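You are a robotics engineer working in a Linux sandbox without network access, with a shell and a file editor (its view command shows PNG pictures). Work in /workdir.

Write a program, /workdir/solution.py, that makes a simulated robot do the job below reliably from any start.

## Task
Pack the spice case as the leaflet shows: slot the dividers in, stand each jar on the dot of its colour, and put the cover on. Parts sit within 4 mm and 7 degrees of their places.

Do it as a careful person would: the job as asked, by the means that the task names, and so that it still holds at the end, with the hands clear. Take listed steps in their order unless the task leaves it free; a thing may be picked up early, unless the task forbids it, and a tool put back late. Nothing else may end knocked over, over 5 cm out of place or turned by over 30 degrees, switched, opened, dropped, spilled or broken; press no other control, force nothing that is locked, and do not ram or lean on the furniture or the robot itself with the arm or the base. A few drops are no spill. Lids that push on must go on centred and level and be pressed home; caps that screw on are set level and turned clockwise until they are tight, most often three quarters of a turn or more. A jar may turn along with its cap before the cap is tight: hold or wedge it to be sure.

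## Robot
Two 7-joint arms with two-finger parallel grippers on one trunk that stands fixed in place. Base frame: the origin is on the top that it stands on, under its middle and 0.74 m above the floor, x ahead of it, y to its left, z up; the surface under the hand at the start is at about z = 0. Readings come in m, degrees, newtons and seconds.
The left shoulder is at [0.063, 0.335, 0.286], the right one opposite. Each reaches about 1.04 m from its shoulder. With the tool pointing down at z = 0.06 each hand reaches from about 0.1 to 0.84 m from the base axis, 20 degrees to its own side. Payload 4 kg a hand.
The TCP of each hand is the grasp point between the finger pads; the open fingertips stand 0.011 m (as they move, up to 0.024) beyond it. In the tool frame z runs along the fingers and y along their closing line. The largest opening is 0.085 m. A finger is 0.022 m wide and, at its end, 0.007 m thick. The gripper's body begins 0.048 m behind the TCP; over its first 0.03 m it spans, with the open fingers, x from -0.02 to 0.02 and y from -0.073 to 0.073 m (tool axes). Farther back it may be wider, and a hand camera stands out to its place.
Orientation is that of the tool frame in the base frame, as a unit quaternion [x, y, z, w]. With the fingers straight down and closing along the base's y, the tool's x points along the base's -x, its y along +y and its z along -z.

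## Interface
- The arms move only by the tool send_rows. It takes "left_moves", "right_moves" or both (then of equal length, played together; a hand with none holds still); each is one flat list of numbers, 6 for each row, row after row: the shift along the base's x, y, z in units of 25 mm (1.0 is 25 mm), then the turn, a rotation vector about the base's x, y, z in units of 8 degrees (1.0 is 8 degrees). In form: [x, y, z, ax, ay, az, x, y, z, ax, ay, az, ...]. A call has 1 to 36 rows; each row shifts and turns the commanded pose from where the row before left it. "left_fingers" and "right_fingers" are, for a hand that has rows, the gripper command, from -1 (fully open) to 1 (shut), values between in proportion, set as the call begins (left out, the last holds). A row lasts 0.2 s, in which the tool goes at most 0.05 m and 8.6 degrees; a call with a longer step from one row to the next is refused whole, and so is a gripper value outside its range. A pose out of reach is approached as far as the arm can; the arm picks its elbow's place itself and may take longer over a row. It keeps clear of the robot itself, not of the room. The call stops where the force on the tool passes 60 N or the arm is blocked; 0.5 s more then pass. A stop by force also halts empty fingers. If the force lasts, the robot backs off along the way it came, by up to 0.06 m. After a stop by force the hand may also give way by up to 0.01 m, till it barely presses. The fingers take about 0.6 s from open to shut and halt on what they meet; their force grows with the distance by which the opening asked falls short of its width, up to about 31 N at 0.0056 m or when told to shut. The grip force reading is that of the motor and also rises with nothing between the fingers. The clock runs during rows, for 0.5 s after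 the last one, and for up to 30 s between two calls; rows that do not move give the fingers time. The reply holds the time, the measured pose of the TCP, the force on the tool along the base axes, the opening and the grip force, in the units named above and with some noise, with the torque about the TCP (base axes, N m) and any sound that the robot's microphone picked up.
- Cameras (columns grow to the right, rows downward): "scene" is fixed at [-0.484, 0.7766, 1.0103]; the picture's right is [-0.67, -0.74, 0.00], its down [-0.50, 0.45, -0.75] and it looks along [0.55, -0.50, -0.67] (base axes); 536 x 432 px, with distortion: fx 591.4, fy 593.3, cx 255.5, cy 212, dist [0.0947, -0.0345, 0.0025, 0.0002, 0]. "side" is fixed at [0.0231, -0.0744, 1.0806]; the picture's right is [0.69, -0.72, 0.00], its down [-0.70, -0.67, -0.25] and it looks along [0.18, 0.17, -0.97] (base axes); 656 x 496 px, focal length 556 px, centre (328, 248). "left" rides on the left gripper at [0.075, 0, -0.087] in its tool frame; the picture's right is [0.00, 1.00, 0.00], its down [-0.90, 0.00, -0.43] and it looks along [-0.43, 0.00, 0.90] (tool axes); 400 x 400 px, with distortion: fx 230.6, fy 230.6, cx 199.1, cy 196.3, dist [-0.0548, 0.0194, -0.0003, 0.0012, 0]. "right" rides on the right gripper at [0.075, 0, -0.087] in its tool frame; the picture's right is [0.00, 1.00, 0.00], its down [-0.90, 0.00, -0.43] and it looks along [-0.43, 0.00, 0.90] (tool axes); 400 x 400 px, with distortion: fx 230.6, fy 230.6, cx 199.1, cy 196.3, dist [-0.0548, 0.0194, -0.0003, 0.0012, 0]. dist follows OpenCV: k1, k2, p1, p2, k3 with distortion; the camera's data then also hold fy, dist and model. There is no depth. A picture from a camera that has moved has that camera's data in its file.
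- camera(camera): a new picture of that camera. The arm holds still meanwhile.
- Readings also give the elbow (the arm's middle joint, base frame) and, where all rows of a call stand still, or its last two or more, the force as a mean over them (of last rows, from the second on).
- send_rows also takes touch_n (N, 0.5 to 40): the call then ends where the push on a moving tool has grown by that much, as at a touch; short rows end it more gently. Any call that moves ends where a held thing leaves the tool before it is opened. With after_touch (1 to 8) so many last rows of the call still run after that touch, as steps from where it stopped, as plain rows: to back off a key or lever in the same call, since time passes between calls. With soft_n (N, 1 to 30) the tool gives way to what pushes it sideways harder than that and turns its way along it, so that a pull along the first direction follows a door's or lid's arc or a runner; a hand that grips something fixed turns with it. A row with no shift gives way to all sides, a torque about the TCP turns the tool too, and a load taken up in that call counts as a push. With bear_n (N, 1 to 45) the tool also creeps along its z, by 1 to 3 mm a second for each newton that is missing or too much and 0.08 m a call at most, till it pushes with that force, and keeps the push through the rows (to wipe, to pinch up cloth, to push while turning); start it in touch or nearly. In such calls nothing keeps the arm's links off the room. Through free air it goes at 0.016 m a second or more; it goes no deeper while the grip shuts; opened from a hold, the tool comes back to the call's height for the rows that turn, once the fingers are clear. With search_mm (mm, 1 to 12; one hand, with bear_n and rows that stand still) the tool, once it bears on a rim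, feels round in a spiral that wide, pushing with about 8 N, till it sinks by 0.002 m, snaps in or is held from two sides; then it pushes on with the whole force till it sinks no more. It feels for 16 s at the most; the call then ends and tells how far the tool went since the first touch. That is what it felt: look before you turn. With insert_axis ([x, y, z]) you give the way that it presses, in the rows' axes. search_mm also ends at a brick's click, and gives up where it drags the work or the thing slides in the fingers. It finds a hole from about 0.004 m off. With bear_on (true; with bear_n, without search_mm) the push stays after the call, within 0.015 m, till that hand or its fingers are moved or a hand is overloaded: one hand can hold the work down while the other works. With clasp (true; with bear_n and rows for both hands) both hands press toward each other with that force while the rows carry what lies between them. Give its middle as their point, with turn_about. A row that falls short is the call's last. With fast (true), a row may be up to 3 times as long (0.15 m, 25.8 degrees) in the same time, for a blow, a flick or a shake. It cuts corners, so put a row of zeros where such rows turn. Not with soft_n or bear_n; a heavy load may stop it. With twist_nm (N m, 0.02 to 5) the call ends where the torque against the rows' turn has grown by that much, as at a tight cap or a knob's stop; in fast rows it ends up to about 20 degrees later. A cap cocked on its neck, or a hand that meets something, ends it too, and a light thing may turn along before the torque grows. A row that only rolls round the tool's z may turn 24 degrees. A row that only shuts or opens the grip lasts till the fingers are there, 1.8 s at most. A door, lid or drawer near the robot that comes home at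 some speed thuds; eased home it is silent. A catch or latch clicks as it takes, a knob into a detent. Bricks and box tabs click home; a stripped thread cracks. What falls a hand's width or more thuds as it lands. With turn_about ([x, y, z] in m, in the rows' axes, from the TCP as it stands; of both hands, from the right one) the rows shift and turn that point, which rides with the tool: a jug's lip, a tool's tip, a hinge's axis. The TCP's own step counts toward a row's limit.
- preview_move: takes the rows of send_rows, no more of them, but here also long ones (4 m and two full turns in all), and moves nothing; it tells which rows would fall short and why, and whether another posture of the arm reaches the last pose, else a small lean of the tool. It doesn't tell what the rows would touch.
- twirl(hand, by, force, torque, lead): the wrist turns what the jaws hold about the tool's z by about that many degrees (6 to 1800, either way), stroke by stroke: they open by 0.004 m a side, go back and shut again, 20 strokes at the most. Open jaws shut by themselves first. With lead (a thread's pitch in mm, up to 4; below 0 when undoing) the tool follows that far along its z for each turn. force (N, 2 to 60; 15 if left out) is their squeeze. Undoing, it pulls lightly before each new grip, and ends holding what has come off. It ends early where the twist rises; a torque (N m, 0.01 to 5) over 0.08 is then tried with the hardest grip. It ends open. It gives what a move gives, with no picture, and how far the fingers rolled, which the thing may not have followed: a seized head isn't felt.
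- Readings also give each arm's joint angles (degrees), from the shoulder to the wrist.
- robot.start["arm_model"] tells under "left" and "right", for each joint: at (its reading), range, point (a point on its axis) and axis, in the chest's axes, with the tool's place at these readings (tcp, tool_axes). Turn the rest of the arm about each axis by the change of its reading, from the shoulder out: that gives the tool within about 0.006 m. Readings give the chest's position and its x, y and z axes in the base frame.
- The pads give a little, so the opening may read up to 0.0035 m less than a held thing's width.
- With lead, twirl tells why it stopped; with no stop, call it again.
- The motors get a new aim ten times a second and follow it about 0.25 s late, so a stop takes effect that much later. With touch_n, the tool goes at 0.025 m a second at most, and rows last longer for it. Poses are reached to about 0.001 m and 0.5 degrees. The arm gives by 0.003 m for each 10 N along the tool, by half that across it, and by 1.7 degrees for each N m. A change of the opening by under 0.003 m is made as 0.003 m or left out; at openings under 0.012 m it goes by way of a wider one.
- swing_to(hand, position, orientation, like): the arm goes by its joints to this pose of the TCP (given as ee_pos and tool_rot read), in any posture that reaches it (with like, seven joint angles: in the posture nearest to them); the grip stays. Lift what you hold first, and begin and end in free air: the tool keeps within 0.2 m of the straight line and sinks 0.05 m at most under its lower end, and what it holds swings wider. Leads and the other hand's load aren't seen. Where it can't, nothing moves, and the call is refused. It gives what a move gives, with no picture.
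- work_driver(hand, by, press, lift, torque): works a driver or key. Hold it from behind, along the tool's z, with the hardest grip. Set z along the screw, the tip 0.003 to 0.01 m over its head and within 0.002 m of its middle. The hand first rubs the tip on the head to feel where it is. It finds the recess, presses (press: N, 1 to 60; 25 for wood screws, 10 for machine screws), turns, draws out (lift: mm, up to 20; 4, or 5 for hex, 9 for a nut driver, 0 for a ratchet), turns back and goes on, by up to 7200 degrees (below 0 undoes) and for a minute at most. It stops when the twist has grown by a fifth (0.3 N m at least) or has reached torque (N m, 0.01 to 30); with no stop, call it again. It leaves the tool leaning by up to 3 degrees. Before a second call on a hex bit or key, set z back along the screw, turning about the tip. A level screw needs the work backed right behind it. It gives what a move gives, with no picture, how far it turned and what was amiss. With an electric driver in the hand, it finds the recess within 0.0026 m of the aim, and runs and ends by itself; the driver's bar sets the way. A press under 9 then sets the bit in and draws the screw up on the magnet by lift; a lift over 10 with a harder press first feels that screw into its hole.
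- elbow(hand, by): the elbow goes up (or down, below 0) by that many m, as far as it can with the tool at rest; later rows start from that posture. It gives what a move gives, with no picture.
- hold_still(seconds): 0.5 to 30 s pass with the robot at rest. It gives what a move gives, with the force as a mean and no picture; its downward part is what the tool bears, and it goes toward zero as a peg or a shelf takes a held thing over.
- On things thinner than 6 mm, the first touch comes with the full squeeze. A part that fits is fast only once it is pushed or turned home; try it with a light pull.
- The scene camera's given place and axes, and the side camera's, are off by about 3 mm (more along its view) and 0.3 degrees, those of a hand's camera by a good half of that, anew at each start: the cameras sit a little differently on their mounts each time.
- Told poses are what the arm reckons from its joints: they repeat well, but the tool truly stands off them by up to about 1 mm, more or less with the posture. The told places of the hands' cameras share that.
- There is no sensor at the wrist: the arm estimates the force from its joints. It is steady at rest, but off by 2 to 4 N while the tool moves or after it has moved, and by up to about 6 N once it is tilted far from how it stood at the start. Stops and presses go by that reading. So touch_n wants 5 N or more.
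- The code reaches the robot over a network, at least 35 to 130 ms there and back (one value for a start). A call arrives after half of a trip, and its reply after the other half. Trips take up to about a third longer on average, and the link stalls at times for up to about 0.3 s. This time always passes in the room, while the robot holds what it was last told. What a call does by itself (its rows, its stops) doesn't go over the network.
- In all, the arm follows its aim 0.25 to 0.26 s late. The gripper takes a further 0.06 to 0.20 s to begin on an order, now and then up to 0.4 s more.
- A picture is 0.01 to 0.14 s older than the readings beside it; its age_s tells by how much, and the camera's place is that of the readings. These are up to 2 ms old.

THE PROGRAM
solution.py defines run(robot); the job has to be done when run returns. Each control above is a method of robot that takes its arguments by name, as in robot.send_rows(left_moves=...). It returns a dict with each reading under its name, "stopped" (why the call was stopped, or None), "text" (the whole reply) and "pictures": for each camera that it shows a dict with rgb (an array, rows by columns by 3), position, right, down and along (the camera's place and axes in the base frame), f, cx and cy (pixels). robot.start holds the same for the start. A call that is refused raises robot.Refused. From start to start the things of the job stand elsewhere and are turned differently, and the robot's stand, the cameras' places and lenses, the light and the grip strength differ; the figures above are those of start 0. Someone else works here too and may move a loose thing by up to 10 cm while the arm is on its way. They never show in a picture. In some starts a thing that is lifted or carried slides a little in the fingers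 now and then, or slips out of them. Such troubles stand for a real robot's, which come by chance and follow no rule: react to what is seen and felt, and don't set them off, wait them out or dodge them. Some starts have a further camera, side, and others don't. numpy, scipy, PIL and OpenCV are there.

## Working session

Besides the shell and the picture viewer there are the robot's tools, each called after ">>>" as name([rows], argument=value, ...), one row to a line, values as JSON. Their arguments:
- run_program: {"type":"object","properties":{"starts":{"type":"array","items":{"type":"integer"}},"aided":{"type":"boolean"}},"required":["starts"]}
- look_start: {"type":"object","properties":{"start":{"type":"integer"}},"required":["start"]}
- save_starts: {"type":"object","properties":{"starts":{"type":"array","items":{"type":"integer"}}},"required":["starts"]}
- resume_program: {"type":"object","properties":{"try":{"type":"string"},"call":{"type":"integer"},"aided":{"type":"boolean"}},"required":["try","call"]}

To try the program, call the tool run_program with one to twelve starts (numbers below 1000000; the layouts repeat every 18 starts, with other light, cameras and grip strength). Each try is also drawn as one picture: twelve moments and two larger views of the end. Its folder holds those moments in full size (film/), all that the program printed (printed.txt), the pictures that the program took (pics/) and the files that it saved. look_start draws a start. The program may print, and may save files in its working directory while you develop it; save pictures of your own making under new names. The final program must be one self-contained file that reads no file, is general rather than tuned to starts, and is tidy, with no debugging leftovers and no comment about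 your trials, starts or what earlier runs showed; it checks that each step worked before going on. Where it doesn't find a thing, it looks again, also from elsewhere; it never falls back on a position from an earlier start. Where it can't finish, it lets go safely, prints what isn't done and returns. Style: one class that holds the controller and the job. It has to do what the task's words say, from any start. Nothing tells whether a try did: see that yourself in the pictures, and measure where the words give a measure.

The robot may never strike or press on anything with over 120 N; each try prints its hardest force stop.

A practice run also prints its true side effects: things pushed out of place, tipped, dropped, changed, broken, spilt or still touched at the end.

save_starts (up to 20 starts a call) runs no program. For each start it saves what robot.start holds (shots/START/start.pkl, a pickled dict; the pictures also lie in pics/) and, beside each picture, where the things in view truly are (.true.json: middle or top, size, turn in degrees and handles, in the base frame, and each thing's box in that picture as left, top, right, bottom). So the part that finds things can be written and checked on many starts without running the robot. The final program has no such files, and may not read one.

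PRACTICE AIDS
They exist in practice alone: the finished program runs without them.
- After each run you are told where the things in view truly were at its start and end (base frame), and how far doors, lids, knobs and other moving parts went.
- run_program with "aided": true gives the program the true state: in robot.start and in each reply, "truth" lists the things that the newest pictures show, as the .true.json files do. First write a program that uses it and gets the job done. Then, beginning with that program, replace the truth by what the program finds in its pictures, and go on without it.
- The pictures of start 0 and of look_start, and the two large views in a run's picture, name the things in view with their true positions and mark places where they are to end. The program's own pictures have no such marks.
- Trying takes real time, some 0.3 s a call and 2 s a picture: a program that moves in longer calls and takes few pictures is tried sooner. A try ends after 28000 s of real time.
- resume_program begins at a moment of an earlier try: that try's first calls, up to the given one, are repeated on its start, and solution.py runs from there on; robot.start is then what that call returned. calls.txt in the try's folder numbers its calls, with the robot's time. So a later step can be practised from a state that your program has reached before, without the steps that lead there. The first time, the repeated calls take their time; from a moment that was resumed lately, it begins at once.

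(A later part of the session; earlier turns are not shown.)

```bash
cd /workdir; wc -l src/*.py; cat src/e_job.py
```

```text
  188 src/a_head.py
  337 src/b_see.py
  234 src/c_find.py
  317 src/d_move.py
  607 src/e_job.py
 1683 total
    # ------------------------------------------------------------------ planning

    @staticmethod
    def fingertips(point, spin, lean, depth=0.0):
        """The frame of fingertips that come from a side and stand a depth past a point."""
        return shift(*point) @ turn(z=spin) @ turn(y=lean) @ shift(z=-depth) @ DOWN

    @staticmethod
    def grip(width, opening, tips, graze=0.0, righting=np.eye(4)):
        """A kind of grip: the width that the fingers close on, the opening to come in with, its tool poses,
        how far the fingers may stop short on what lies below, and how their closing moves the thing."""
        return SimpleNamespace(width=width, opening=opening, grasps=np.array(tips) @ shift(z=-fingertip(width)),
                               graze=graze, righting=righting)

    def kinds_of_grip(self, name):
        """A thing's grips in its frame: it is packed with the first; the second serves to pass it to the other hand."""
        def corner(lean):
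            """How far the corner of a leaning finger lies below the middle of its tip."""
            return 0.011 * abs(np.sin(np.radians(lean)))

        if name == "cover":
            handle = [self.fingertips((0, 0, 0.052 + corner(lean)), spin, lean)
                      for spin in (0, 180) for lean in (0, -10, 10, -20, 20)]
            return [self.grip(0.006, 0.03, handle)]
        if name in JARS:
            cap = [self.fingertips((0, 0, 0.0525 + 0.007 * np.cos(np.radians(lean)) + corner(lean)), spin, lean, 0.007)
                   for spin in range(0, 360, 15) for lean in (0, -12, 12, -20, 20, -28, 28, -36, 36, -48, 48, -60, 60)]
            body = [self.fingertips((0, 0, 0.02), spin, lean, 0.008 if abs(lean) < 140 else -0.002)
                    for spin in range(0, 360, 10) for lean in range(-180, 180, 15) if abs(lean) > 70]
            return [self.grip(0.036, 0.056, cap), self.grip(0.05, 0.07, body)]
        top = [self.fingertips((x, 0, 0.022 + corner(lean)), spin, lean) for x in ((0,) if name == LONG else (-0.022, 0.022))
               for spin in (0, 180) for lean in range(-36, 37, 6)]
        faces = [turn(z=end) @ self.fingertips((HALF_LENGTH[name] - 0.016, 0, 0.022), 0, lean) @ turn(z=spin)
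                 for end in (0, 180) for spin in (0, 180) for lean in range(-15, 200, 15)]
        return [self.grip(0.003, 0.024, top), self.grip(0.003, 0.02, faces)]

    def edge_grips(self, name, roll):
        """The grips across the long edges of a divider that is rolled from upright until it lies flat or nearly so."""
        grips, tilt = [], round(roll % 180 - 90)
        for slant in {0, tilt} if abs(tilt) < 35 else (0,):
            sine, cosine = abs(np.sin(np.radians(slant))), np.cos(np.radians(slant))
            facing = turn(x=slant + 90 * np.sign(roll))
            tips = [shift(s * (HALF_LENGTH[name] - inset), 0, 0.022) @ facing @ self.fingertips((0, 0, 0), spin, 0, 0.022 * sine + 0.003)
                    for s in (-1, 1) for inset in (0.006, 0.013, 0.022, 0.034, 0.046) for spin in (0, 180)]
            width = 0.044 * cosine + 0.003 * sine
            grips.append(self.grip(width, width + 0.011, tips, graze=0.0045 * (abs(tilt - slant) < 10)))
        return grips

    def righting_grips(self, name, roll):
        """The grips from above that stand a leaning divider upright as they close."""
        if not 8 < abs(roll) < 55:
            return []
        sine, cosine, end = np.sin(np.radians(roll)), np.cos(np.radians(roll)), HALF_LENGTH[name] - 0.02
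        righting = turn(x=roll) @ shift(y=0.044 * sine - 0.007 * sine / cosine)
        tips = [righting @ self.fingertips((x, 0, 0.044 * cosine - 0.014), spin, lean)
                for x in np.linspace(-end, end, 9) for spin in (0, 180) for lean in (0, -12, 12)]
        return [self.grip(0.003, 0.012 + 0.014 * abs(sine) / cosine, tips, righting=righting)]

    def grips_for(self, name, goals):
        """The kinds of grip that can take a thing, as it rests, to the goals or, with none, up for the other hand."""
        pose, (packing, *others) = self.things[name], self.grips[name]
        roll = np.degrees(np.arctan2(-pose[2, 1], pose[2, 2]))
        if goals is None:
            return [packing, *others] + (self.edge_grips(name, roll) if name in DIVIDERS else [])
        if goals[0][2, 2] < 0.7:
            return others
        return [packing] * bool(pose[2, 2] > 0.7) + (self.righting_grips(name, roll) if name in DIVIDERS else [])

    def places(self, name):
        """The poses at which a thing sits in the case."""
        if name in JARS:
            place, turns = shift(*self.cells[name], FLOOR), range(0, 360, 15)
        elif name in CROSS:
            place, turns = shift((CROSS.index(name) - 0.5) * CELL, 0, FLOOR), (90, -90)
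        else:
            place, turns = shift(z=FLOOR if name == LONG else COVER_SEAT), (0, 180)
        return np.array([self.things["case"] @ place @ turn(z=z) for z in turns])

    def free_places(self, name, blocked):
        """Poses on bare table or board to which a jar or the cover can be moved, well away from some points."""
        pose = self.things[name]
        if pose[2, 2] > 0.7:
            stance = turn(z=heading(pose[:3, 0]))
        else:
            stance = shift(z=0.025) @ turn(*swing(pose[:3, 2], unit(pose[:3, 2] * (1, 1, 0)))) @ shift(*-middle(pose)) @ pose
        spots = np.array(list(itertools.product(np.arange(0.14, 0.5, 0.015), np.arange(-0.5, 0.5, 0.015), [0])))
        outlines = spots[:, None] + apply(stance, self.load_balls(name, np.eye(4))[::3, :3]) * (1.1, 1.1, 0)
        bare = np.max([np.max([self.evidence([p], look, outlines) for p in self.overview + self.first_overview], 0).mean(1)
                       for look in ("table", "grey")], 0)
        room = self.gap(outlines + 0.02 * UP, self.obstacles(name, "tray")).min(1)
        away = KDTree(blocked[:, :2]).query(outlines[..., :2])[0].min(1)
        reach = np.min([norm(spots[:, :2] - self.shoulder[hand][:2], axis=1) for hand in HANDS], 0)
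        costs = (excess(0.9 - bare, 0.15) + excess(0.05 - room, 0.025) + excess(0.07 - away, 0.025) + excess(np.abs(reach - 0.38) - 0.08, 0.07)
                 + 5 * norm(spots - pose[:3, 3], axis=1) + 3 * norm(spots - self.things["case"][:3, 3], axis=1))
        chosen = []
        for i in np.argsort(costs):
            if len(chosen) < 4 and room[i] > 0.02 and bare[i] > 0.5 and all(norm(spots[i] - spot) > 0.05 for spot in chosen):
                chosen.append(spots[i])
        return [shift(*spot) @ turn(z=z) @ stance for spot in chosen for z in range(0, 360 if name in JARS else 1, 20)]

    def crowding(self, name, poses, stations, margin):
        """A cost for a hand that comes close to other things at its stations (distance back, opening)."""
        solids = self.obstacles(name)
        room = np.min([self.clearance(poses @ shift(z=-back), self.hand_balls(opening), solids) for back, opening in stations], 0)
        rear = np.array([ball for ball in self.hand_balls(OPEN) if ball[2] < -0.09])
        return np.where(room > 0.001, 3 * excess(margin - room, margin), np.inf) + excess(CRUISE - self.clearance(poses, rear, []), 0.03)

    def reluctance(self, poses):
        """A cost for tool poses like those that have been tried in vain; none is tried more than twice."""
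        tries = np.zeros(len(poses))
        for miss in self.missed:
            tries += ((norm(poses[:, :3, 3] - miss[:3, 3], axis=1) < 0.008) & (angle(poses[:, :3, 2], miss[:3, 2]) < 10)
                      & (np.abs(poses[:, :3, 1] @ miss[:3, 1]) > 0.95))
        return np.where(tries < 2, 2 * tries, np.inf)

    def put_costs(self, hand, name, starts, grasps, goals, width):
        """The cost of carrying a thing from tool poses with their grasps (rows) to each of the goals (columns)."""
        puts = goals[None] @ grasps[:, None]
        costs = np.maximum(self.strain(hand, puts), self.strain(hand, shift(z=0.09) @ puts))
        costs += np.abs(self.split(hand, puts)[2] - self.split(hand, starts)[2][:, None]) / 300
        # The other hand has to watch from the side, which a wrist that leans its way would block.
        costs += 0.3 * puts[..., 0, 1] ** 2 + excess(SIDE[hand] * puts[..., 1, 2] - 0.25, 0.25)
        usable = np.isfinite(costs)
        if usable.any():
            costs[usable] += self.crowding(name, puts[usable], ((0, width + 0.009), (0.05, width + 0.009), (0.09, OPEN)), 0.008)
        return costs

    def options(self, name, goals=None):
        """The ways of taking a thing to one of the goals or, with none, up for the other hand; best first."""
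        pose, options = self.things[name], []
        for grip in self.grips_for(name, goals):
            grasps = grip.grasps[(pose @ grip.grasps)[:, 2, 2] < -0.6]
            if not len(grasps):
                continue
            picks = pose @ grasps
            ends = None if goals is None else np.array(goals) @ inv(grip.righting)
            common = self.crowding(name, picks, ((grip.graze, grip.width), (grip.graze, grip.opening), (0.035, OPEN), (0.09, OPEN)), 0.015)
            common += (angle(picks[:, :3, 2], -UP) / 25) ** 2 + self.reluctance(picks)
            for hand in HANDS:
                costs = (common + np.maximum(self.strain(hand, picks), self.strain(hand, picks @ shift(z=-0.09)))
                         + 2 * norm(picks[:, :2, 3] - self.shoulder[hand][:2], axis=1)
                         + excess(-SIDE[hand] * picks[:, 1, 3] - 0.15, 0.1)
                         + np.abs(self.split(hand, picks)[2] - self.roll(hand)) / 720)
                usable = np.flatnonzero(np.isfinite(costs))
                if goals is None:
                    rest = [[self.handing_costs(name, inv(grasp), grip.width).min()] for grasp in grasps[usable]]
                else:
                    rest = self.put_costs(hand, name, picks[usable], grasps[usable], ends, grip.width) if len(usable) else []
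                options += [SimpleNamespace(**vars(grip), name=name, hand=hand, grasp=grasps[i], cost=costs[i] + min(row),
                                            goal=None if goals is None else ends[np.argmin(row)])
                            for i, row in zip(usable, rest) if np.isfinite(min(row))]
        return sorted(options, key=lambda option: option.cost)

    def handing_costs(self, name, held, width):
        """For each packing grasp, a cost for coming close to the hand that holds the thing at a pose in its tool frame."""
        grip, holder = self.grips[name][0], self.hand_solids(np.eye(4), width + 0.012)
        room = np.inf
        for back, opening in ((0, grip.opening), (0.035, OPEN)):
            balls = self.hand_balls(opening)
            room = np.minimum(room, (self.gap(apply(held @ grip.grasps @ shift(z=-back), balls[:, :3]), holder) - balls[:, 3]).min(1))
        between = angle((held @ grip.grasps)[:, :3, 2], UP)
        return np.where(room > 0.006, excess(0.025 - room, 0.015) + excess(between - 100, 50), np.inf)

    def meetings(self, hand, name, held, width):
        """Tool poses at which a hand can offer a thing, each with a plan for the other hand to take it; best first."""
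        def awkwardness(hand, poses):
            lean = angle(poses[..., :3, 2], -UP)
            return self.strain(hand, poses) + excess(lean - 45, 20) + excess(0.4 + SIDE[hand] * poses[..., 1, 2], 0.4)

        taker, grip, places = OTHER[hand], self.grips[name][0], self.places(name)
        costs = self.handing_costs(name, held, width) + (angle(grip.grasps[:, :3, 2], -UP) / 25) ** 2
        costs += self.put_costs(taker, name, places[0] @ grip.grasps, grip.grasps, places, grip.width).min(1)
        chosen = np.argsort(costs)[:min(30, np.isfinite(costs).sum())]
        offers = np.array([shift(x, y, 0.2) @ turn(z=SIDE[hand] * 90 + z) @ turn(y=lean) @ turn(z=spin) @ DOWN
                           for x in (0.3, 0.4) for y in (-0.1, 0, 0.1) for z in range(-60, 61, 20)
                           for lean in (20, 35, 50, 65, 80) for spin in range(0, 360, 20)])
        takes = (offers @ held)[:, None] @ grip.grasps[chosen]
        costs = (costs[chosen] + awkwardness(hand, offers)[:, None]
                 + np.maximum(awkwardness(taker, takes), awkwardness(taker, takes @ shift(z=-0.09))))
        found = []
        for i, j in zip(*np.unravel_index(np.argsort(costs, axis=None)[:min(300, np.isfinite(costs).sum())], costs.shape)):
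            if len(found) < 6 and not any(near(offers[i], offer, 0.05, 25) for offer, _ in found) \
                    and self.clearance([offers[i], takes[i, j]], self.hand_balls(OPEN), self.obstacles(name)).min() > 0.03:
                found.append((offers[i], SimpleNamespace(**vars(grip), name=name, hand=taker, grasp=grip.grasps[chosen[j]])))
        return found

    def lift(self, name, pick, balls):
        """The shift that raises a thing; outside the case it steps aside from what overhangs it."""
        steps = [shift(z=0.05)] + [shift(*point) for point in circle(0.025, 0.05, count=8)]
        room = [self.clearance([shift(z=z) @ step @ pick for z in (-0.015, 0, 0.03, 0.06)], balls, self.obstacles(name)).min() for step in steps]
        return steps[0 if room[0] > 0.006 or self.over_case(name, 0) else np.argmax(room)]

    def plan(self, name, goals=None):
        """The best option for which there is a route that the arm can follow."""
        failed = []
        for plan in self.options(name, goals):
            hand, pick = plan.hand, self.things[name] @ plan.grasp
            if len(failed) == 12 or any(h == hand and near(pick, pose, 0.03, 16) for h, pose in failed):
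                continue
            failed.append((hand, pick))
            self.park(OTHER[hand])
            loaded = np.vstack([self.hand_balls(plan.width), self.load_balls(name, inv(plan.grasp))])
            plan.lift = self.lift(name, pick, loaded)
            there = self.way(hand, pick @ shift(z=-0.09))
            if goals is None:
                if there and self.meetings(hand, name, inv(plan.grasp), plan.width) and self.in_reach(hand, [*there, pick, plan.lift @ pick]):
                    return plan
                continue
            put = plan.goal @ plan.grasp
            across = self.route(hand, plan.lift @ pick, shift(z=0.08) @ put, self.split(hand, pick)[2], loaded,
                                self.obstacles(name) + self.arm_solids(OTHER[hand]))
            if there and across and self.in_reach(hand, [*there, pick, *across, put]):
                return plan
        return None

    def clearing(self, name):
        """A plan that moves a jar or the cover to a free spot: one close to a thing or its place, or the thing itself."""
        outline = self.load_balls(name, np.eye(4))[::3, :3]
        points = np.vstack([apply(self.things[name], outline), apply(self.places(name)[0], outline)])
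        gaps = {other: 0.02 if other == name else self.gap(points, self.solids({other: pose})).min()
< truncated lines 228-324 >
...ingers(load.hand, OPEN)
            self.review(place, lost=load.name)
        return self.load is not None

    def release(self):
        load, self.load = self.load, None
        self.things[load.name], self.sources[load.name] = self.tool[load.hand] @ load.grip, []
        self.fingers(load.hand, load.width + 0.009)
        self.back_off(load.hand)

    def push(self, name):
        """Pushes a fallen divider that no hand can take, and looks where it has got to; tells whether that was tried."""
        for hand, start, step in self.pushes(name)[:6]:
            self.park(OTHER[hand])
            path = self.way(hand, shift(z=0.07) @ start)
            if path and self.in_reach(hand, [*path, start, shift(*step) @ start]) and self.follow(hand, path):
                self.missed.append(start)
                self.fingers(hand, 0)
                self.follow(hand, [shift(z=-0.002) @ start], step=0.003, touch_n=6)
                if near(self.tool[hand], start, 0.012, 5):
                    self.follow(hand, [shift(*step) @ self.tool[hand]], step=0.003, touch_n=12)
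                self.follow(hand, [shift(*-0.003 * unit(step)) @ self.tool[hand], shift(z=0.09) @ self.tool[hand]], step=0.02)
                self.fingers(hand, OPEN)
                self.review(middle(self.things[name]) + step, lost=name)
                return True
        return False

    def hand_over(self):
        """Passes the load to the other hand, which takes it the way it is packed; tells whether that hand has it."""
        load = self.load
        hand, name = load.hand, load.name
        for offer, plan in self.meetings(hand, name, load.grip, load.width):
            self.park(plan.hand)
            path = self.way(hand, offer)
            arrived = path and self.in_reach(hand, path) and self.follow(hand, path)
            if not self.gripping():
                return False
            if not arrived or not self.sight(with_case=False)[0]:
                continue
            self.load, self.things[name], self.sources[name] = None, self.tool[hand] @ load.grip, [self.look(hand)]
            pick = self.things[name] @ plan.grasp
            path = self.way(plan.hand, pick @ shift(z=-0.09))
            if path and self.in_reach(plan.hand, [*path, pick]) and self.take(plan):
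                self.load.origin = None
                self.fingers(hand, load.width + 0.016)
                self.back_off(hand)
                self.park(hand)
                return self.gripping()
            self.load = load
            del self.things[name]
        self.park(OTHER[hand])
        self.set_down(load.origin)
        return False

    def pictures(self, hand):
        """What a hand's camera shows, and the other's if it is watching."""
        return [self.look(hand)] + ([self.look(OTHER[hand])] if self.watched is not None else [])

    def sight(self, with_case=True):
        """Measures the load in the fingers and the case together; tells for each whether it was seen."""
        load, pictures = self.load, self.pictures(self.load.hand)
        tool, best = pictures[0].tool, None
        for scale in (1, 3):
            rocking = 0.4 if load.width < 0.01 else 1.5 if load.name in JARS else 5
            spread = (0.003 * scale, 0.0003, 0.003 * scale, rocking, 3.5 * scale, 0.3)
            guesses = [self.guess(load.name, tool @ load.grip, spread, tool @ shift(z=0.015))]
            guesses += [self.loose_guess("case", self.things["case"], 0.7)] * with_case
            self.fit(guesses, pictures, self.others(*(guess.name for guess in guesses)))
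            if not best or guesses[0].quality > best[0].quality:
                best = guesses
            if best[0].quality > 0.62:
                break
        seen = [guess.quality > 0.45 for guess in best]
        if seen[0]:
            load.grip = inv(tool) @ best[0].pose
        if with_case and seen[1]:
            self.things["case"] = best[1].pose
        return seen

    def best_place(self):
        """The load's place in the case that suits the hand best, or None if it can reach none."""
        load, places = self.load, self.places(self.load.name)
        costs = self.put_costs(load.hand, load.name, self.tool[load.hand][None], inv(load.grip)[None], places, load.width)[0]
        costs -= 2 * np.array([near(self.tool[load.hand], place @ inv(load.grip), 0.2, 8) for place in places])
        return places[costs.argmin()] if np.isfinite(costs.min()) else None

    def hover(self, goal):
        """The tool's pose when the load is just above all that is in the case."""
        top = CAPS if set(JARS) & set(self.packed) else RIM
        return shift(z=top + 0.008 - goal[2, 3]) @ goal @ inv(self.load.grip)

    def watch(self, goal):
        """Has the free hand look at the load and the case from the side, clear of the other hand's way down and up."""
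        load = self.load
        if self.watched is None:
            put = goal @ inv(load.grip)
            points = np.vstack([apply(self.tool[load.hand], self.load_balls(load.name, load.grip)[::4, :3]),
                                apply(self.things["case"], rectangle(0.0875, 0.059, RIM) + rectangle(0.0875, 0.059, 0))])
            across, descent = heading(put[:3, 1]), put @ inv(self.tool[load.hand])
            keep_off = [(descent @ pose, size) for pose, size in self.arm_solids(load.hand)]
            keep_off += self.hand_solids(put @ shift(z=-0.09), OPEN)
            if self.go_to_view(OTHER[load.hand], points, (0.28, 0.32, 0.38), (55, 45, 35, 65),
                               lambda bearing: 2 * np.sin(np.radians(bearing - across)) ** 2, keep_off):
                self.watched = self.tool[load.hand]

    def aim(self):
        """Brings the load over its place until the pictures show it there; returns that place, or None."""
        hand = self.load.hand
        for _ in range(6):
            goal = self.best_place()
            if goal is None:
                break
            if self.watched is not None and not near(self.watched, self.hover(goal), 0.02, 12):
                self.park(OTHER[hand])
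            arrived = self.travel(hand, self.hover(goal))
            if arrived and self.gripping():
                self.watch(goal)
                load_seen, case_seen = self.sight()
            if not self.gripping():
                break
            if not arrived or not load_seen:
                self.park(OTHER[hand])
                if not arrived:
                    self.park(hand)
            elif not case_seen:
                self.review(middle(self.things["case"]), lost="case")
                self.search("case")
            elif self.best_place() is not None and near(self.tool[hand], self.hover(self.best_place()), 0.005, 3):
                return self.best_place()
        return None

    def misfit(self, name, pose):
        """How a pose differs from the thing's place in the case: sideways, in height and in angle."""
        places = self.places(name)
        error = inv(places[np.argmax(places[:, :3, 0] @ pose[:3, 0])]) @ pose
        off = middle(error) - middle(np.eye(4))
        if name in DIVIDERS and off[2] < 0.04:
            # Between the walls its ends and bottom are hidden, and it has no play along its length.
            off *= (0.4, 1, 0.5 if off[2] < 0.01 else 1)
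        elif name in JARS and off[2] < 0.01:
            # In its cell a jar's bottom is hidden, and it can only stand on the floor.
            off *= (1, 1, 0.6)
        return norm(off[:2]), off[2], angle(error[:3, 2], UP) if name in JARS else norm(rotvec(error))

    def lower(self, goal, offset, touch):
        """Lowers the load from above its place, first just past the rim and then home; tells whether it got there."""
        load = self.load
        aside = shift(*offset * unit(np.cross(self.tool[load.hand][:3, 1], UP)))
        if not self.settle(load.hand, aside @ shift(z=RIM + 0.004 - goal[2, 3]) @ goal @ inv(load.grip)):
            return False
        for height in (0,) if load.name in JARS else (RIM - 0.01 - goal[2, 3], 0):
            self.follow(load.hand, [aside @ shift(z=height - 0.001) @ goal @ inv(load.grip)], step=0.003, touch_n=touch)
            if self.width[load.hand] < 0.5 * load.width or not all(self.sight()):
                return False
            sideways, high, turned = self.misfit(load.name, self.tool[load.hand] @ load.grip)
            if sideways > 0.0035 or high > height + 0.0025 or turned > 3:
                return False
            places = self.places(load.name)
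            goal, aside = places[np.argmax(places[:, :3, 0] @ goal[:3, 0])], np.eye(4)
        return True

    def insert(self):
        """Puts the load in its place; where it catches, it is lifted and tried again a little to one side."""
        hand, name = self.load.hand, self.load.name
        for offset, touch in ((0, 7), (0, 9), (0.0012, 9), (-0.0012, 9), (0.0024, 12), (-0.0024, 12)):
            goal = self.aim()
            if goal is None:
                break
            above = self.hover(goal)[2, 3]
            if self.lower(goal, offset, touch):
                self.release()
                self.inspect(name, self.pictures(hand))
                break
            self.follow(hand, [shift(z=max(above - self.tool[hand][2, 3], 0)) @ self.tool[hand]], step=0.01)
            if not self.gripping():
                break
        if self.watched is not None:
            self.park(OTHER[hand])
        if self.load:
            self.set_down(self.load.origin)

    def inspect(self, name, pictures):
        """Measures a thing that has been let go together with the case; what seems amiss gets a second look."""
        place = middle(self.things[name])
        for again in (False, True):
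            if again:
                pictures = self.look_round(place, 0.3, 3)
            guesses = [self.loose_guess(each, self.things[each], 0.6) for each in (name, "case")]
            if pictures and min(guess.quality for guess in self.fit(guesses, pictures, self.others(name, "case"))) > 0.45:
                self.things.update({guess.name: guess.pose for guess in guesses})
                self.sources[name] = pictures
                if self.in_place(name) or again:
                    return
        self.review(place, lost=name)

    def set_down(self, goal):
        """Sets the load down at a pose or, with none, upright on a free spot, and looks where it has come to rest."""
        load = self.load
        if goal is None:
            self.things[load.name] = self.places(load.name)[0]
            goals = np.array(self.free_places(load.name, self.things["case"][None, :3, 3]) or [self.things[load.name]])
            del self.things[load.name]
            goal = goals[self.put_costs(load.hand, load.name, self.tool[load.hand][None], inv(load.grip)[None], goals, load.width).argmin()]
        self.travel(load.hand, shift(z=0.04) @ goal @ inv(load.grip))
        if self.gripping():
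            self.sight(with_case=False)
            for offset in (0, 0.001, -0.001, 0.002, -0.002):
                put = goal @ shift(y=offset) @ inv(load.grip)
                self.settle(load.hand, shift(z=0.02) @ put)
                self.follow(load.hand, [shift(z=-0.002) @ put], step=0.003, touch_n=7)
                if not self.in_slot(load.name, goal) or near(self.tool[load.hand], put, 0.005, 5):
                    break
            self.release()
            self.review(middle(goal))

    # ------------------------------------------------------------------ the job

    def in_place(self, name):
        """Whether a thing is packed; one that has been seen in its place counts as a part of the case from then on."""
        if name in self.things:
            sideways, high, turned = self.misfit(name, self.things[name])
            if sideways < 0.0035 and abs(high) < 0.003 and turned < 5:
                del self.things[name]
                self.packed[name] = inv(self.things["case"]) @ self.places(name)[0]
                self.shapes["case"] = self.case_shape()
        return name in self.packed

    def pending(self):
        """What is left of the first step that is not done."""
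        steps = ([name for name in step if not self.in_place(name)] for step in STEPS)
        return next(filter(None, steps), None)

    def over_case(self, name, margin):
        """Whether a thing's middle is within a margin of the case's outline."""
        return (np.abs(middle(inv(self.things["case"]) @ self.things[name])[:2]) - margin < (0.0875, 0.059)).all()

    def effort(self, name):
        """Which thing comes first: one that lies on the case, then the one that is easiest to pack."""
        if name not in self.things:
            return np.inf
        if self.over_case(name, 0.02):
            return -1
        options = self.options(name, self.places(name))
        return options[0].cost if options else 1000

    def advance(self, names):
        """Packs one of the things, directly or by way of the other hand, or else clears the way to one."""
        names = sorted(names, key=self.effort)
        self.search("case")
        self.search(names[0])
        names = [name for name in names if name in self.things]
        for name in names:
            plan = self.plan(name, self.places(name))
            if plan or name != "cover" and self.things[name][2, 2] < 0.9 and (plan := self.plan(name)):
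                if self.pick(plan) and (plan.goal is not None or self.hand_over()):
                    self.insert()
                return
        for name in names:
            sunk = self.over_case(name, 0) and middle(self.things[name])[2] < RIM - 0.01
            if name in DIVIDERS and not sunk and not self.in_slot(name, self.things[name]) and self.push(name):
                return
            plan = self.clearing(name) or name != "cover" and self.plan(name)
            if plan:
                if self.pick(plan):
                    if plan.goal is not None:
                        self.set_down(plan.goal)
                    elif self.hand_over():
                        self.insert()
                return
        raise RuntimeError(f"no hand can take the {names[0]}")

    def run(self):
        try:
            self.survey()
            tries = Counter()
            while names := self.pending():
                tries[len(self.packed)] += 1
                if tries[len(self.packed)] > 12:
                    raise RuntimeError(f"the {names[0]} does not go into its place")
                self.advance(names)
            print("The case is packed.")
        except (RuntimeError, self.robot.Refused) as reason:
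            print(f"Stopped: {reason}. Not packed: {', '.join(name for step in STEPS for name in step if name not in self.packed)}.")
            if self.load:
                self.set_down(self.load.origin)
        for hand in HANDS:
            self.park(hand)


def run(robot):
    Packer(robot).run()
```

```bash
cd /workdir; sed -n 224,328p src/e_job.py
```

```text
            plan = goals and self.plan(other, goals)
            if plan:
                self.cleared[other, name] += 1
                return plan
        return None

    def pushes(self, name):
        """Ways to push a fallen divider by an edge to where it is easier to take, best first.

        Each is a hand, a tool pose with the shut fingers beside that edge, and a shift.
        """
        pose, solids, found = self.things[name], self.obstacles(name), []
        outline = apply(pose, self.load_balls(name, np.eye(4))[:, :3]) + 0.003 * UP
        lowest = apply(pose, self.sides(name))[..., 2].min()
        for (a, b), slant in itertools.product(apply(pose, self.sides(name)), (0, -30, 30)):
            inward = unit((a + b - 2 * apply(pose, [(0, 0, 0.022)])[0]) * (-1, -1, 0))
            way = turn(z=slant)[:3, :3] @ inward
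            tips, common = [], []
            for t, spin, lean in itertools.product((0.5, 0.35, 0.65, 0.15, 0.85), range(0, 360, 45), (0, -15, 15)):
                x, y, z = a + t * (b - a) - 0.017 * inward
                # Fingers that reach down to its lowest corner still catch it if it slides flat.
                for level in (lowest, z)[:1 + (z > lowest + 0.003)]:
                    tips.append(self.fingertips((x, y, level - 0.003), heading(inward) + spin, lean))
                    common.append(3 * abs(t - 0.5) + abs(lean) / 15 + abs(slant) / 30 + (level > lowest))
            starts = self.grip(0, 0, tips).grasps
            common = common + self.reluctance(starts)
            for reach in (0.02, 0.04, 0.06):
                lines = np.array([shift(*along * way) @ starts for along in np.linspace(0, reach + 0.008, round(reach / 0.01) + 1)])
                costs = common + np.max([self.crowding(name, poses, ((0.007, 0), (0.05, 0)), 0.005) for poses in lines], 0)
                costs = np.array([costs + self.strain(hand, lines).max(0) + 2 * norm(a - self.shoulder[hand]) for hand in HANDS])
                if np.isfinite(costs.min()):
                    i, j = np.unravel_index(costs.argmin(), costs.shape)
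                    self.things[name] = shift(*reach * way) @ pose
                    taking = min([option.cost for option in self.options(name)] + [12])
                    blocked = (self.gap(outline + np.linspace(0 * way, reach * way, 30)[:, None], solids) < -0.0007).any(0).mean()
                    found.append((costs.min() + taking + 40 * blocked + 20 * reach, HANDS[i], starts[j], (reach + 0.008) * way))
            self.things[name] = pose
        return [each[1:] for each in sorted(found, key=lambda each: each[0])]

    # ------------------------------------------------------------------ handling

    def back_off(self, hand, distance=0.09):
        """Draws a hand back along its fingers and opens it; a watching hand that is in its way makes room."""
        goal = self.tool[hand] @ shift(z=-distance)
        if not self.follow(hand, [goal], step=0.02) and self.watched is not None:
            self.park(OTHER[hand])
            self.travel(hand, goal)
        self.fingers(hand, OPEN)

    def take(self, plan):
        """Closes a hand on a thing, looking at it twice on the way in; tells whether it has it."""
        hand, name = plan.hand, plan.name
        for back in (0.09, 0.035):
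            before = self.things[name]
            station = before @ plan.grasp @ shift(z=-back)
            if not (self.travel(hand, station) if back == 0.09 else self.follow(hand, [station], step=0.015)):
                return False
            picture = self.look(hand)
            alone = self.refine(name, before, [picture])
            if alone.quality < 0.5 or name in JARS and alone.colour < 0.3 or not self.alike(name, before, alone.pose, 0.012, 15):
                self.back_off(hand, 0.09 - back)
                return False
            self.sources[name] = [picture, *self.sources[name]]
            pose = self.refine(name, before, self.sources[name]).pose
            self.things[name] = pose if self.alike(name, before, pose, 0.012, 15) else alone.pose
        pick = self.things[name] @ plan.grasp
        self.fingers(hand, plan.opening)
        if self.settle(hand, pick @ shift(z=-0.028)) and self.settle(hand, pick):
            self.fingers(hand, 0)
            if abs(self.width[hand] - plan.width) < 0.0012 + 0.06 * plan.width:
                self.load = SimpleNamespace(hand=hand, name=name, width=plan.width, grip=inv(plan.grasp) @ plan.righting,
                                            origin=self.things.pop(name) @ plan.righting)
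                return True
            self.fingers(hand, plan.opening)
        self.missed.append(pick)
        self.back_off(hand)
        return False

    def pick(self, plan):
        """Takes a thing and lifts it; tells whether it is held."""
        if not self.take(plan):
            self.review(middle(self.things[plan.name]), lost=plan.name)
            return False
        self.follow(plan.hand, [shift(z=0.02) @ self.tool[plan.hand], plan.lift @ self.tool[plan.hand]], step=0.01)
        return self.gripping()

    def gripping(self):
        """Whether the load is still between the fingers; if it has slipped out, it is looked for."""
        if self.load and self.width[self.load.hand] < 0.5 * self.load.width:
            load, self.load = self.load, None
            place = middle(self.tool[load.hand] @ load.grip)
            self.robot.hold_still(seconds=3)
            self.follow(load.hand, [shift(z=0.04) @ self.tool[load.hand]])
            self.fingers(load.hand, OPEN)
            self.review(place, lost=load.name)
        return self.load is not None

    def release(self):
        load, self.load = self.load, None
        self.things[load.name], self.sources[load.name] = self.tool[load.hand] @ load.grip, []
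        self.fingers(load.hand, load.width + 0.009)
        self.back_off(load.hand)

    def push(self, name):
        """Pushes a fallen divider that no hand can take, and looks where it has got to; tells whether that was tried."""
```

```bash
cd /workdir; ls runs | tail -8; awk '$1>=440 && $1<=500' runs/022_start151/log.txt | cut -c1-220 | head -120; cat dev/tail.py
```

```text
020_start142
021_start132
022_start144
022_start148
022_start149
022_start151
022_start152
022_start155
441  831     fit salt [123, 124] q 0.68 n 194 d [ 0.4 -0.6 -0.3  0.1  0.3  0. ] (0.395 -0.003 0.039 t0 y-106) err [-0.6  0.2  0. ] tilt 0 yaw +0.0
441  831     fit case [123, 124] q 0.62 n 661 d [ 0.2 -0.5 -0.3 -0.  -0.   0. ] (0.370 0.056 0.025 t0 y-93) err [-0.6  0.6 -0.3] tilt 0 yaw -0.3
441  831   misfit salt side 0.2 high 0.2 turn 0.3
444  839 PLAN pepper right cost 2.57 lean 20/36 roll -7/107 w 0.036 goal [0.4  0.05 0.  ] 3.6s
446  842     refine pepper [125] q 0.57 c 0.70 n 147 (0.188 -0.304 0.040 t18 y-178) err [ 0.2  0.3 -0.1] tilt 18 yaw +0.0
446  842     refine pepper [125, 114, 115] q 0.59 c 0.78 n 657 (0.188 -0.304 0.040 t18 y-179) err [0.2 0.3 0.1] tilt 18 yaw +0.0
448  844     refine pepper [126] q 0.61 c 0.70 n 187 (0.188 -0.304 0.040 t18 y-180) err [ 0.3  0.1 -0. ] tilt 18 yaw +0.0
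448  844     refine pepper [126, 125, 114] q 0.59 c 0.78 n 842 (0.188 -0.304 0.040 t18 y-179) err [0.3 0.2 0.1] tilt 18 yaw +0.0
455  855   take True width 0.0356 [-8.0, 25.0, -34.6, 144.0, 23.8, 37.1, -34.7]
459  866   watch True slope 55 off -12 [14.0, 26.8, 27.6, 107.7, -49.8, 80.1, -37.9]
461  866     fit pepper [127, 128] q 0.67 n 289 d [-4.8  0.   4.7 -0.8  3.8  0. ] (0.404 0.055 0.115 t4 y-15) err [-0.7  0.3 -0.3] tilt 4 yaw +0.0
461  866     fit case [127, 128] q 0.55 n 553 d [ 0.5  0.6  0.5  0.  -0.  -0. ] (0.371 0.055 0.026 t0 y-93) err [-0.1  0.1  0.5] tilt 0 yaw -0.3
464  867     fit pepper [129, 130] q 0.68 n 279 d [-0.1 -0.   0.3  0.   0.2  0. ] (0.399 0.054 0.117 t0 y-28) err [-0.2 -0.4  0.2] tilt 0 yaw +0.0
464  867     fit case [129, 130] q 0.55 n 553 d [ 0.3 -0.4  0.3 -0.   0.   0.1] (0.371 0.055 0.025 t0 y-93) err [-0.5 -0.2  0.3] tilt 0 yaw -0.2
468  873   stop: stopped in row 5 (right hand): the force on the tool changed by as much as was asked; the commanded pose now l touch 7
470  873     fit pepper [131, 132] q 0.66 n 233 d [ 0.2 -0.  -0.3  0.  -0.2  0. ] (0.399 0.053 0.083 t0 y166) err [-0.7 -0.5 -0.3] tilt 0 yaw +0.0
470  873     fit case [131, 132] q 0.53 n 503 d [ 1.4  0.2 -0.7 -0.  -0.  -0.2] (0.371 0.053 0.024 t0 y-93) err [-0.4 -1.6 -0.7] tilt 0 yaw -0.4
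470  873   misfit pepper side 1.8 high 44.4 turn 0.5
470  873   lower 0 7 FAILED
474  877     fit pepper [133, 134] q 0.66 n 277 d [-0.2  0.1  0.4 -0.   0.2 -0. ] (0.399 0.051 0.117 t0 y-4) err [ 0.1  0.3 -0.1] tilt 0 yaw +0.0
474  877     fit case [133, 134] q 0.56 n 560 d [-1.9  0.2  0.3 -0.  -0.   0.1] (0.371 0.055 0.025 t0 y-93) err [-0.1  0.2  0.3] tilt 0 yaw -0.3
477  882   stop: stopped in row 5 (right hand): the force on the tool changed by as much as was asked; the commanded pose now l touch 9
479  882     fit pepper [135, 136] q 0.66 n 241 d [ 0.1  0.  -0.5  0.1  0.3 -0. ] (0.398 0.054 0.083 t0 y59) err [-0.6 -0.2 -0.1] tilt 0 yaw +0.0
479  882     fit case [135, 136] q 0.58 n 522 d [ 1.6 -0.5 -1.1  0.  -0.  -0. ] (0.370 0.054 0.024 t0 y-93) err [-0.7 -1.3 -1.1] tilt 0 yaw -0.3
479  882   misfit pepper side 1.8 high 45.0 turn 0.1
479  882   lower 0 9 FAILED
483  885     fit pepper [137, 138] q 0.69 n 288 d [-0.2 -0.   0.4 -0.1  0.1  0. ] (0.399 0.053 0.117 t0 y-11) err [-0.4 -0.4 -0.4] tilt 0 yaw +0.0
483  885     fit case [137, 138] q 0.56 n 555 d [-1.4  0.7  0.1 -0.   0.   0.1] (0.371 0.055 0.025 t0 y-93) err [0.1 0.1 0.1] tilt 0 yaw -0.2
487  892   stop: stopped in row 6 (right hand): the force on the tool changed by as much as was asked; the commanded pose now l touch 9
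489  892     fit pepper [139, 140] q 0.64 n 242 d [-0.2 -0.   0.1 -0.1  0.1  0. ] (0.402 0.054 0.082 t0 y99) err [ 0.6  0.6 -0.6] tilt 0 yaw +0.0
489  892     fit case [139, 140] q 0.57 n 477 d [ 1.3  0.6 -0.7  0.  -0.  -0.1] (0.372 0.054 0.024 t0 y-93) err [ 0.6 -1.2 -0.7] tilt 0 yaw -0.3
489  892   misfit pepper side 2.1 high 44.1 turn 0.3
489  892   lower 0.0012 9 FAILED
493  895     fit pepper [141, 142] q 0.66 n 288 d [ 0.2  0.  -0.4  0.   0.1 -0. ] (0.399 0.052 0.117 t0 y61) err [-0.5  0.2  0.4] tilt 0 yaw +0.0
493  895     fit case [141, 142] q 0.56 n 549 d [-1.4 -1.   0.4 -0.   0.   0.1] (0.371 0.055 0.025 t0 y-93) err [-0.3  0.2  0.4] tilt 0 yaw -0.2
497  901   stop: stopped in row 6 (right hand): the force on the tool changed by as much as was asked; the commanded pose now l touch 9
499  901     fit pepper [143, 144] q 0.66 n 240 d [ 0.1 -0.  -0.2 -0.   0.1  0. ] (0.398 0.054 0.083 t0 y96) err [ 0.   0.  -0.3] tilt 1 yaw +0.0
499  901     fit case [143, 144] q 0.59 n 525 d [ 1.2 -0.3 -1.1 -0.   0.  -0.1] (0.370 0.054 0.024 t0 y-93) err [-0.6 -1.  -1.1] tilt 0 yaw -0.3
499  901   misfit pepper side 1.8 high 44.8 turn 0.4
499  901   lower -0.0012 9 FAILED


# ============================== development logging (not part of the final program)
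import resource, pickle, time, traceback
np.set_printoptions(precision=2, suppress=True, linewidth=200)


INJECT = ("paprika", "salt", "cover")
UPTO = 5


class Spy:
    def __init__(self, robot):
        self._r = robot; self.start = robot.start; self.Refused = robot.Refused; self.n = 0
        self.truth = robot.start.get("truth"); self.clock = 0; self.last = robot.start; self.log = None
    def __getattr__(self, name):
        f = getattr(self._r, name)
        def call(**k):
            self.n += 1
            try:
                r = f(**k)
            except self.Refused as e:
                self.log("  REFUSED", name, str(e)[:200]); raise
            if r.get("truth") is not None: self.truth = r["truth"]
            if "clock" in r: self.clock = r["clock"]
            if "left_ee_pos" in r: self.last = r
            if k.get("bear_n"): self.log("  BEAR", [(h, r[h + "_ee_pos"], r[h + "_force"]) for h in HANDS if h + "_moves" in k], r["text"][:200].replace("\n", " "))
            if r.get("stopped"): self.log("  stop:", str(r["stopped"])[:110], "touch", k.get("touch_n"))
            if name == "preview_move" and "fall short" in r["text"]: self.log("  preview:", r["text"][:160])
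            for line in r.get("text", "").split("\n"):
                if "sound" in line.lower() or "heard" in line.lower(): self.log("  SOUND", line[:150])
            return r
        return call


class Debug(Packer):
    def __init__(self, robot):
        self.file = open("log.txt", "w"); self.shots = []; self.t0 = time.time()
        robot = Spy(robot); robot.log = self.log
        super().__init__(robot)
        self.dropped = set(); self.dice = np.random.default_rng(int(abs(np.sum(robot.start["left_joint angles"])) * 10) + int(robot.start["pictures"].get("left", {"f": 1})["f"] * 100))
    def follow(self, hand, poses, step=0.04, **o):
        if self.holds(hand) and self.load.name in INJECT and self.load.name not in self.dropped and len(poses) > 3:
            name = self.load.name; self.dropped.add(name)
            k = int(np.clip(self.dice.uniform(-0.1, 1.25) * len(poses), 0, len(poses)))
            if k: super().follow(hand, poses[:k], step, **o)
            self.log("INJECT", name, k, len(poses), self.tool[hand][:3, 3].round(3))
            self.fingers(hand, self.load.width + 0.008); self.fingers(hand, 0)
            return False
        return super().follow(hand, poses, step, **o)
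    def pushes(self, name):
        r = super().pushes(name); self.log("DRAG", name, len(r), r and (r[0][0], (r[0][1][:3, 3] * 1000).round(), (r[0][2] * 1000).round())); return r
    def log(self, *a):
        print("%3d %4.0f" % (self.robot.n, self.robot.clock), *a, file=self.file, flush=True)
    def true(self, name, pose):
        key = {"case": "spice case", "cover": "spice case cover", "rack": "divider board", "basket": "clothes basket", "tray": "jar board"}.get(name, "cross divider" if name in CROSS else name + " jar" if name in JARS else name)
        h = {"case": .025, "cover": .0375, "rack": .0125, "basket": .045, "tray": .0045}.get(name, .035 if name in JARS else .022)
        c = apply(pose, [(0, 0, h)])[0]
        ts = [t for t in self.robot.truth or [] if t["name"] == key]
        s = "(%.3f %.3f %.3f t%.0f y%.0f)" % (*c, angle(pose[:3, 2], UP), heading(pose[:3, 2 if name in JARS else 0]))
        if not ts: return s
        t = min(ts, key=lambda t: norm(c - t["centre"]))
        return s + " err %s tilt %s yaw %+.1f" % (((c - t["centre"]) * 1000).round(1), t["tilt"], 0 if name in JARS else (heading(pose[:3, 0]) - t["yaw"] + 90) % 180 - 90)
    def develop(self, hand, shot):
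        p = super().develop(hand, shot)
        st = {k: v for k, v in self.robot.last.items() if k not in ("pictures", "truth", "arm_model")}
        tag = "/".join(dict.fromkeys(f.name for f in traceback.extract_stack()[:-1] if f.name in ("survey", "search", "review", "take", "aim", "lower", "insert", "inspect", "set_down", "look_round", "hand_over", "push")))
        self.shots.append(dict(shot, hand=hand, name=tag, state=st, truth=self.robot.truth, call=self.robot.n, things=dict(self.things), packed=dict(self.packed), cells=dict(self.cells),
                               load=self.load and dict(vars(self.load))))
        p.index = len(self.shots) - 1
        return p
    def calibrate(self, hand, pictures):
        super().calibrate(hand, pictures)
        self.log("mount", hand, (self.mount[hand] - CAMERA_MOUNT)[:3, 3] * 1000, self.table[hand], len(pictures))
    def refine(self, name, pose, pictures):
        g = super().refine(name, pose, pictures)
        self.log("    refine", name, [p.index for p in pictures][:3], "q %.2f c %.2f n %d" % (g.quality, g.colour, g.seen), self.true(name, g.pose))
        return g
    def find(self, name, *a):
        r = super().find(name, *a); self.log("  find", name, r and self.true(name, self.things[name])); return r
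    def search(self, name):
        if name not in self.things: self.log("SEARCH", name)
        return super().search(name)
    def review(self, place, lost=None):
        self.log("REVIEW", lost, place.round(3)); super().review(place, lost)
        for t in self.robot.truth or []:
            if lost and lost.split()[-2:][0] in t["name"] or lost == "cover" and "cover" in t["name"]: self.log("  truth", t["name"], t["centre"], t["tilt"], t["yaw"])
    def hand_over(self):
        self.log("HANDOVER", self.load.name); r = super().hand_over(); self.log("  handover", r); return r
    def set_down(self, goal):
        self.log("SETDOWN", self.load.name); super().set_down(goal)
    def gripping(self):
        if self.load and self.width[self.load.hand] < 0.5 * self.load.width: self.log("SLIPPED", self.load.name, self.tool[self.load.hand][:3, 3].round(3))
        return super().gripping()
    def fence(self, side):
        r = super().fence(side); self.log("fence", round(r[0][1, 3] - side * 0.22, 3)); return r
    def check_square(self, name, pictures):
        super().check_square(name, pictures)
        if name not in self.packed: self.log("ASKEW", name, self.true(name, self.things[name]))
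    def read_dots(self, p):
        r = super().read_dots(p); self.log("dots", r, {k: tuple(np.round(np.array(v) / CELL, 1)) for k, v in self.cells.items()}); return r
    def plan(self, name, goals=None):
        t = time.time(); p = super().plan(name, goals)
        if p:
            a = self.split(p.hand, self.things[name] @ p.grasp); b = self.split(p.hand, p.goal @ p.grasp) if goals is not None else a
            self.log("PLAN", name, p.hand, "cost %.2f lean %.0f/%.0f roll %.0f/%.0f w %.3f" % (p.cost, norm(a[0]), norm(b[0]), a[2], b[2], p.width), "goal", goals is not None and p.goal[:3, 3].round(3), "%.1fs" % (time.time() - t))
        else: self.log("NO PLAN", name, goals is not None and len(goals))
        return p
    def take(self, plan):
        r = super().take(plan); self.log("  take", r, "width", self.width[plan.hand], self.joints[plan.hand]); return r
    def travel(self, hand, goal):
        r = super().travel(hand, goal)
        if not r: self.log("  TRAVEL FAILED", hand, goal[:3, 3].round(3), self.tool[hand][:3, 3].round(3), self.joints[hand])
        return r
    def fit(self, guesses, pictures, others):
        r = super().fit(guesses, pictures, others)
        if len(guesses) > 1 or self.load and guesses[0].name == self.load.name:
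            for g in guesses: self.log("    fit", g.name, [p.index for p in pictures], "q %.2f n %d" % (g.quality, g.seen), "d", (g.change * g.spread * [1e3, 1e3, 1e3, 1, 1, 1]).round(1), self.true(g.name, g.pose))
        return r
    def watch(self, goal):
        w = self.watched; super().watch(goal)
        if w is None:
            o = OTHER[self.load.hand]; e = (self.tool[o] @ CAMERA_MOUNT)
            self.log("  watch", self.watched is not None, "slope %.0f off %.0f" % (angle(e[:3, 2], -UP) - 13.5, (heading(e[:3, 2]) - heading(self.tool[self.load.hand][:3, 1]) + 90) % 180 - 90), self.joints[o])
    def misfit(self, name, pose):
        r = super().misfit(name, pose)
        if r[0] < 0.03: self.log("  misfit", name, "side %.1f high %.1f turn %.1f" % (r[0] * 1000, r[1] * 1000, r[2]))
        return r
    def lower(self, goal, offset, touch):
        r = super().lower(goal, offset, touch); self.log("  lower", offset, touch, "OK" if r else "FAILED"); return r
    def swing_to(self, hand, pose):
        j = self.joints[hand]; super().swing_to(hand, pose); self.log("  swing", hand, j, self.joints[hand])
    def run(self):
        global STEPS
        STEPS = STEPS[:UPTO]
        try:
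            super().run()
        except Exception:
            self.log(traceback.format_exc()); print(traceback.format_exc()[-600:])
        finally:
            self.log("END", list(self.packed), "real %.0f cpu %.0f MB %d" % (time.time() - self.t0, time.process_time(), resource.getrusage(0).ru_maxrss // 1024), "pics", len(self.shots))
            pickle.dump(self.shots, open("shots.pkl", "wb"))


def run(robot):
    Debug(robot).run()
```

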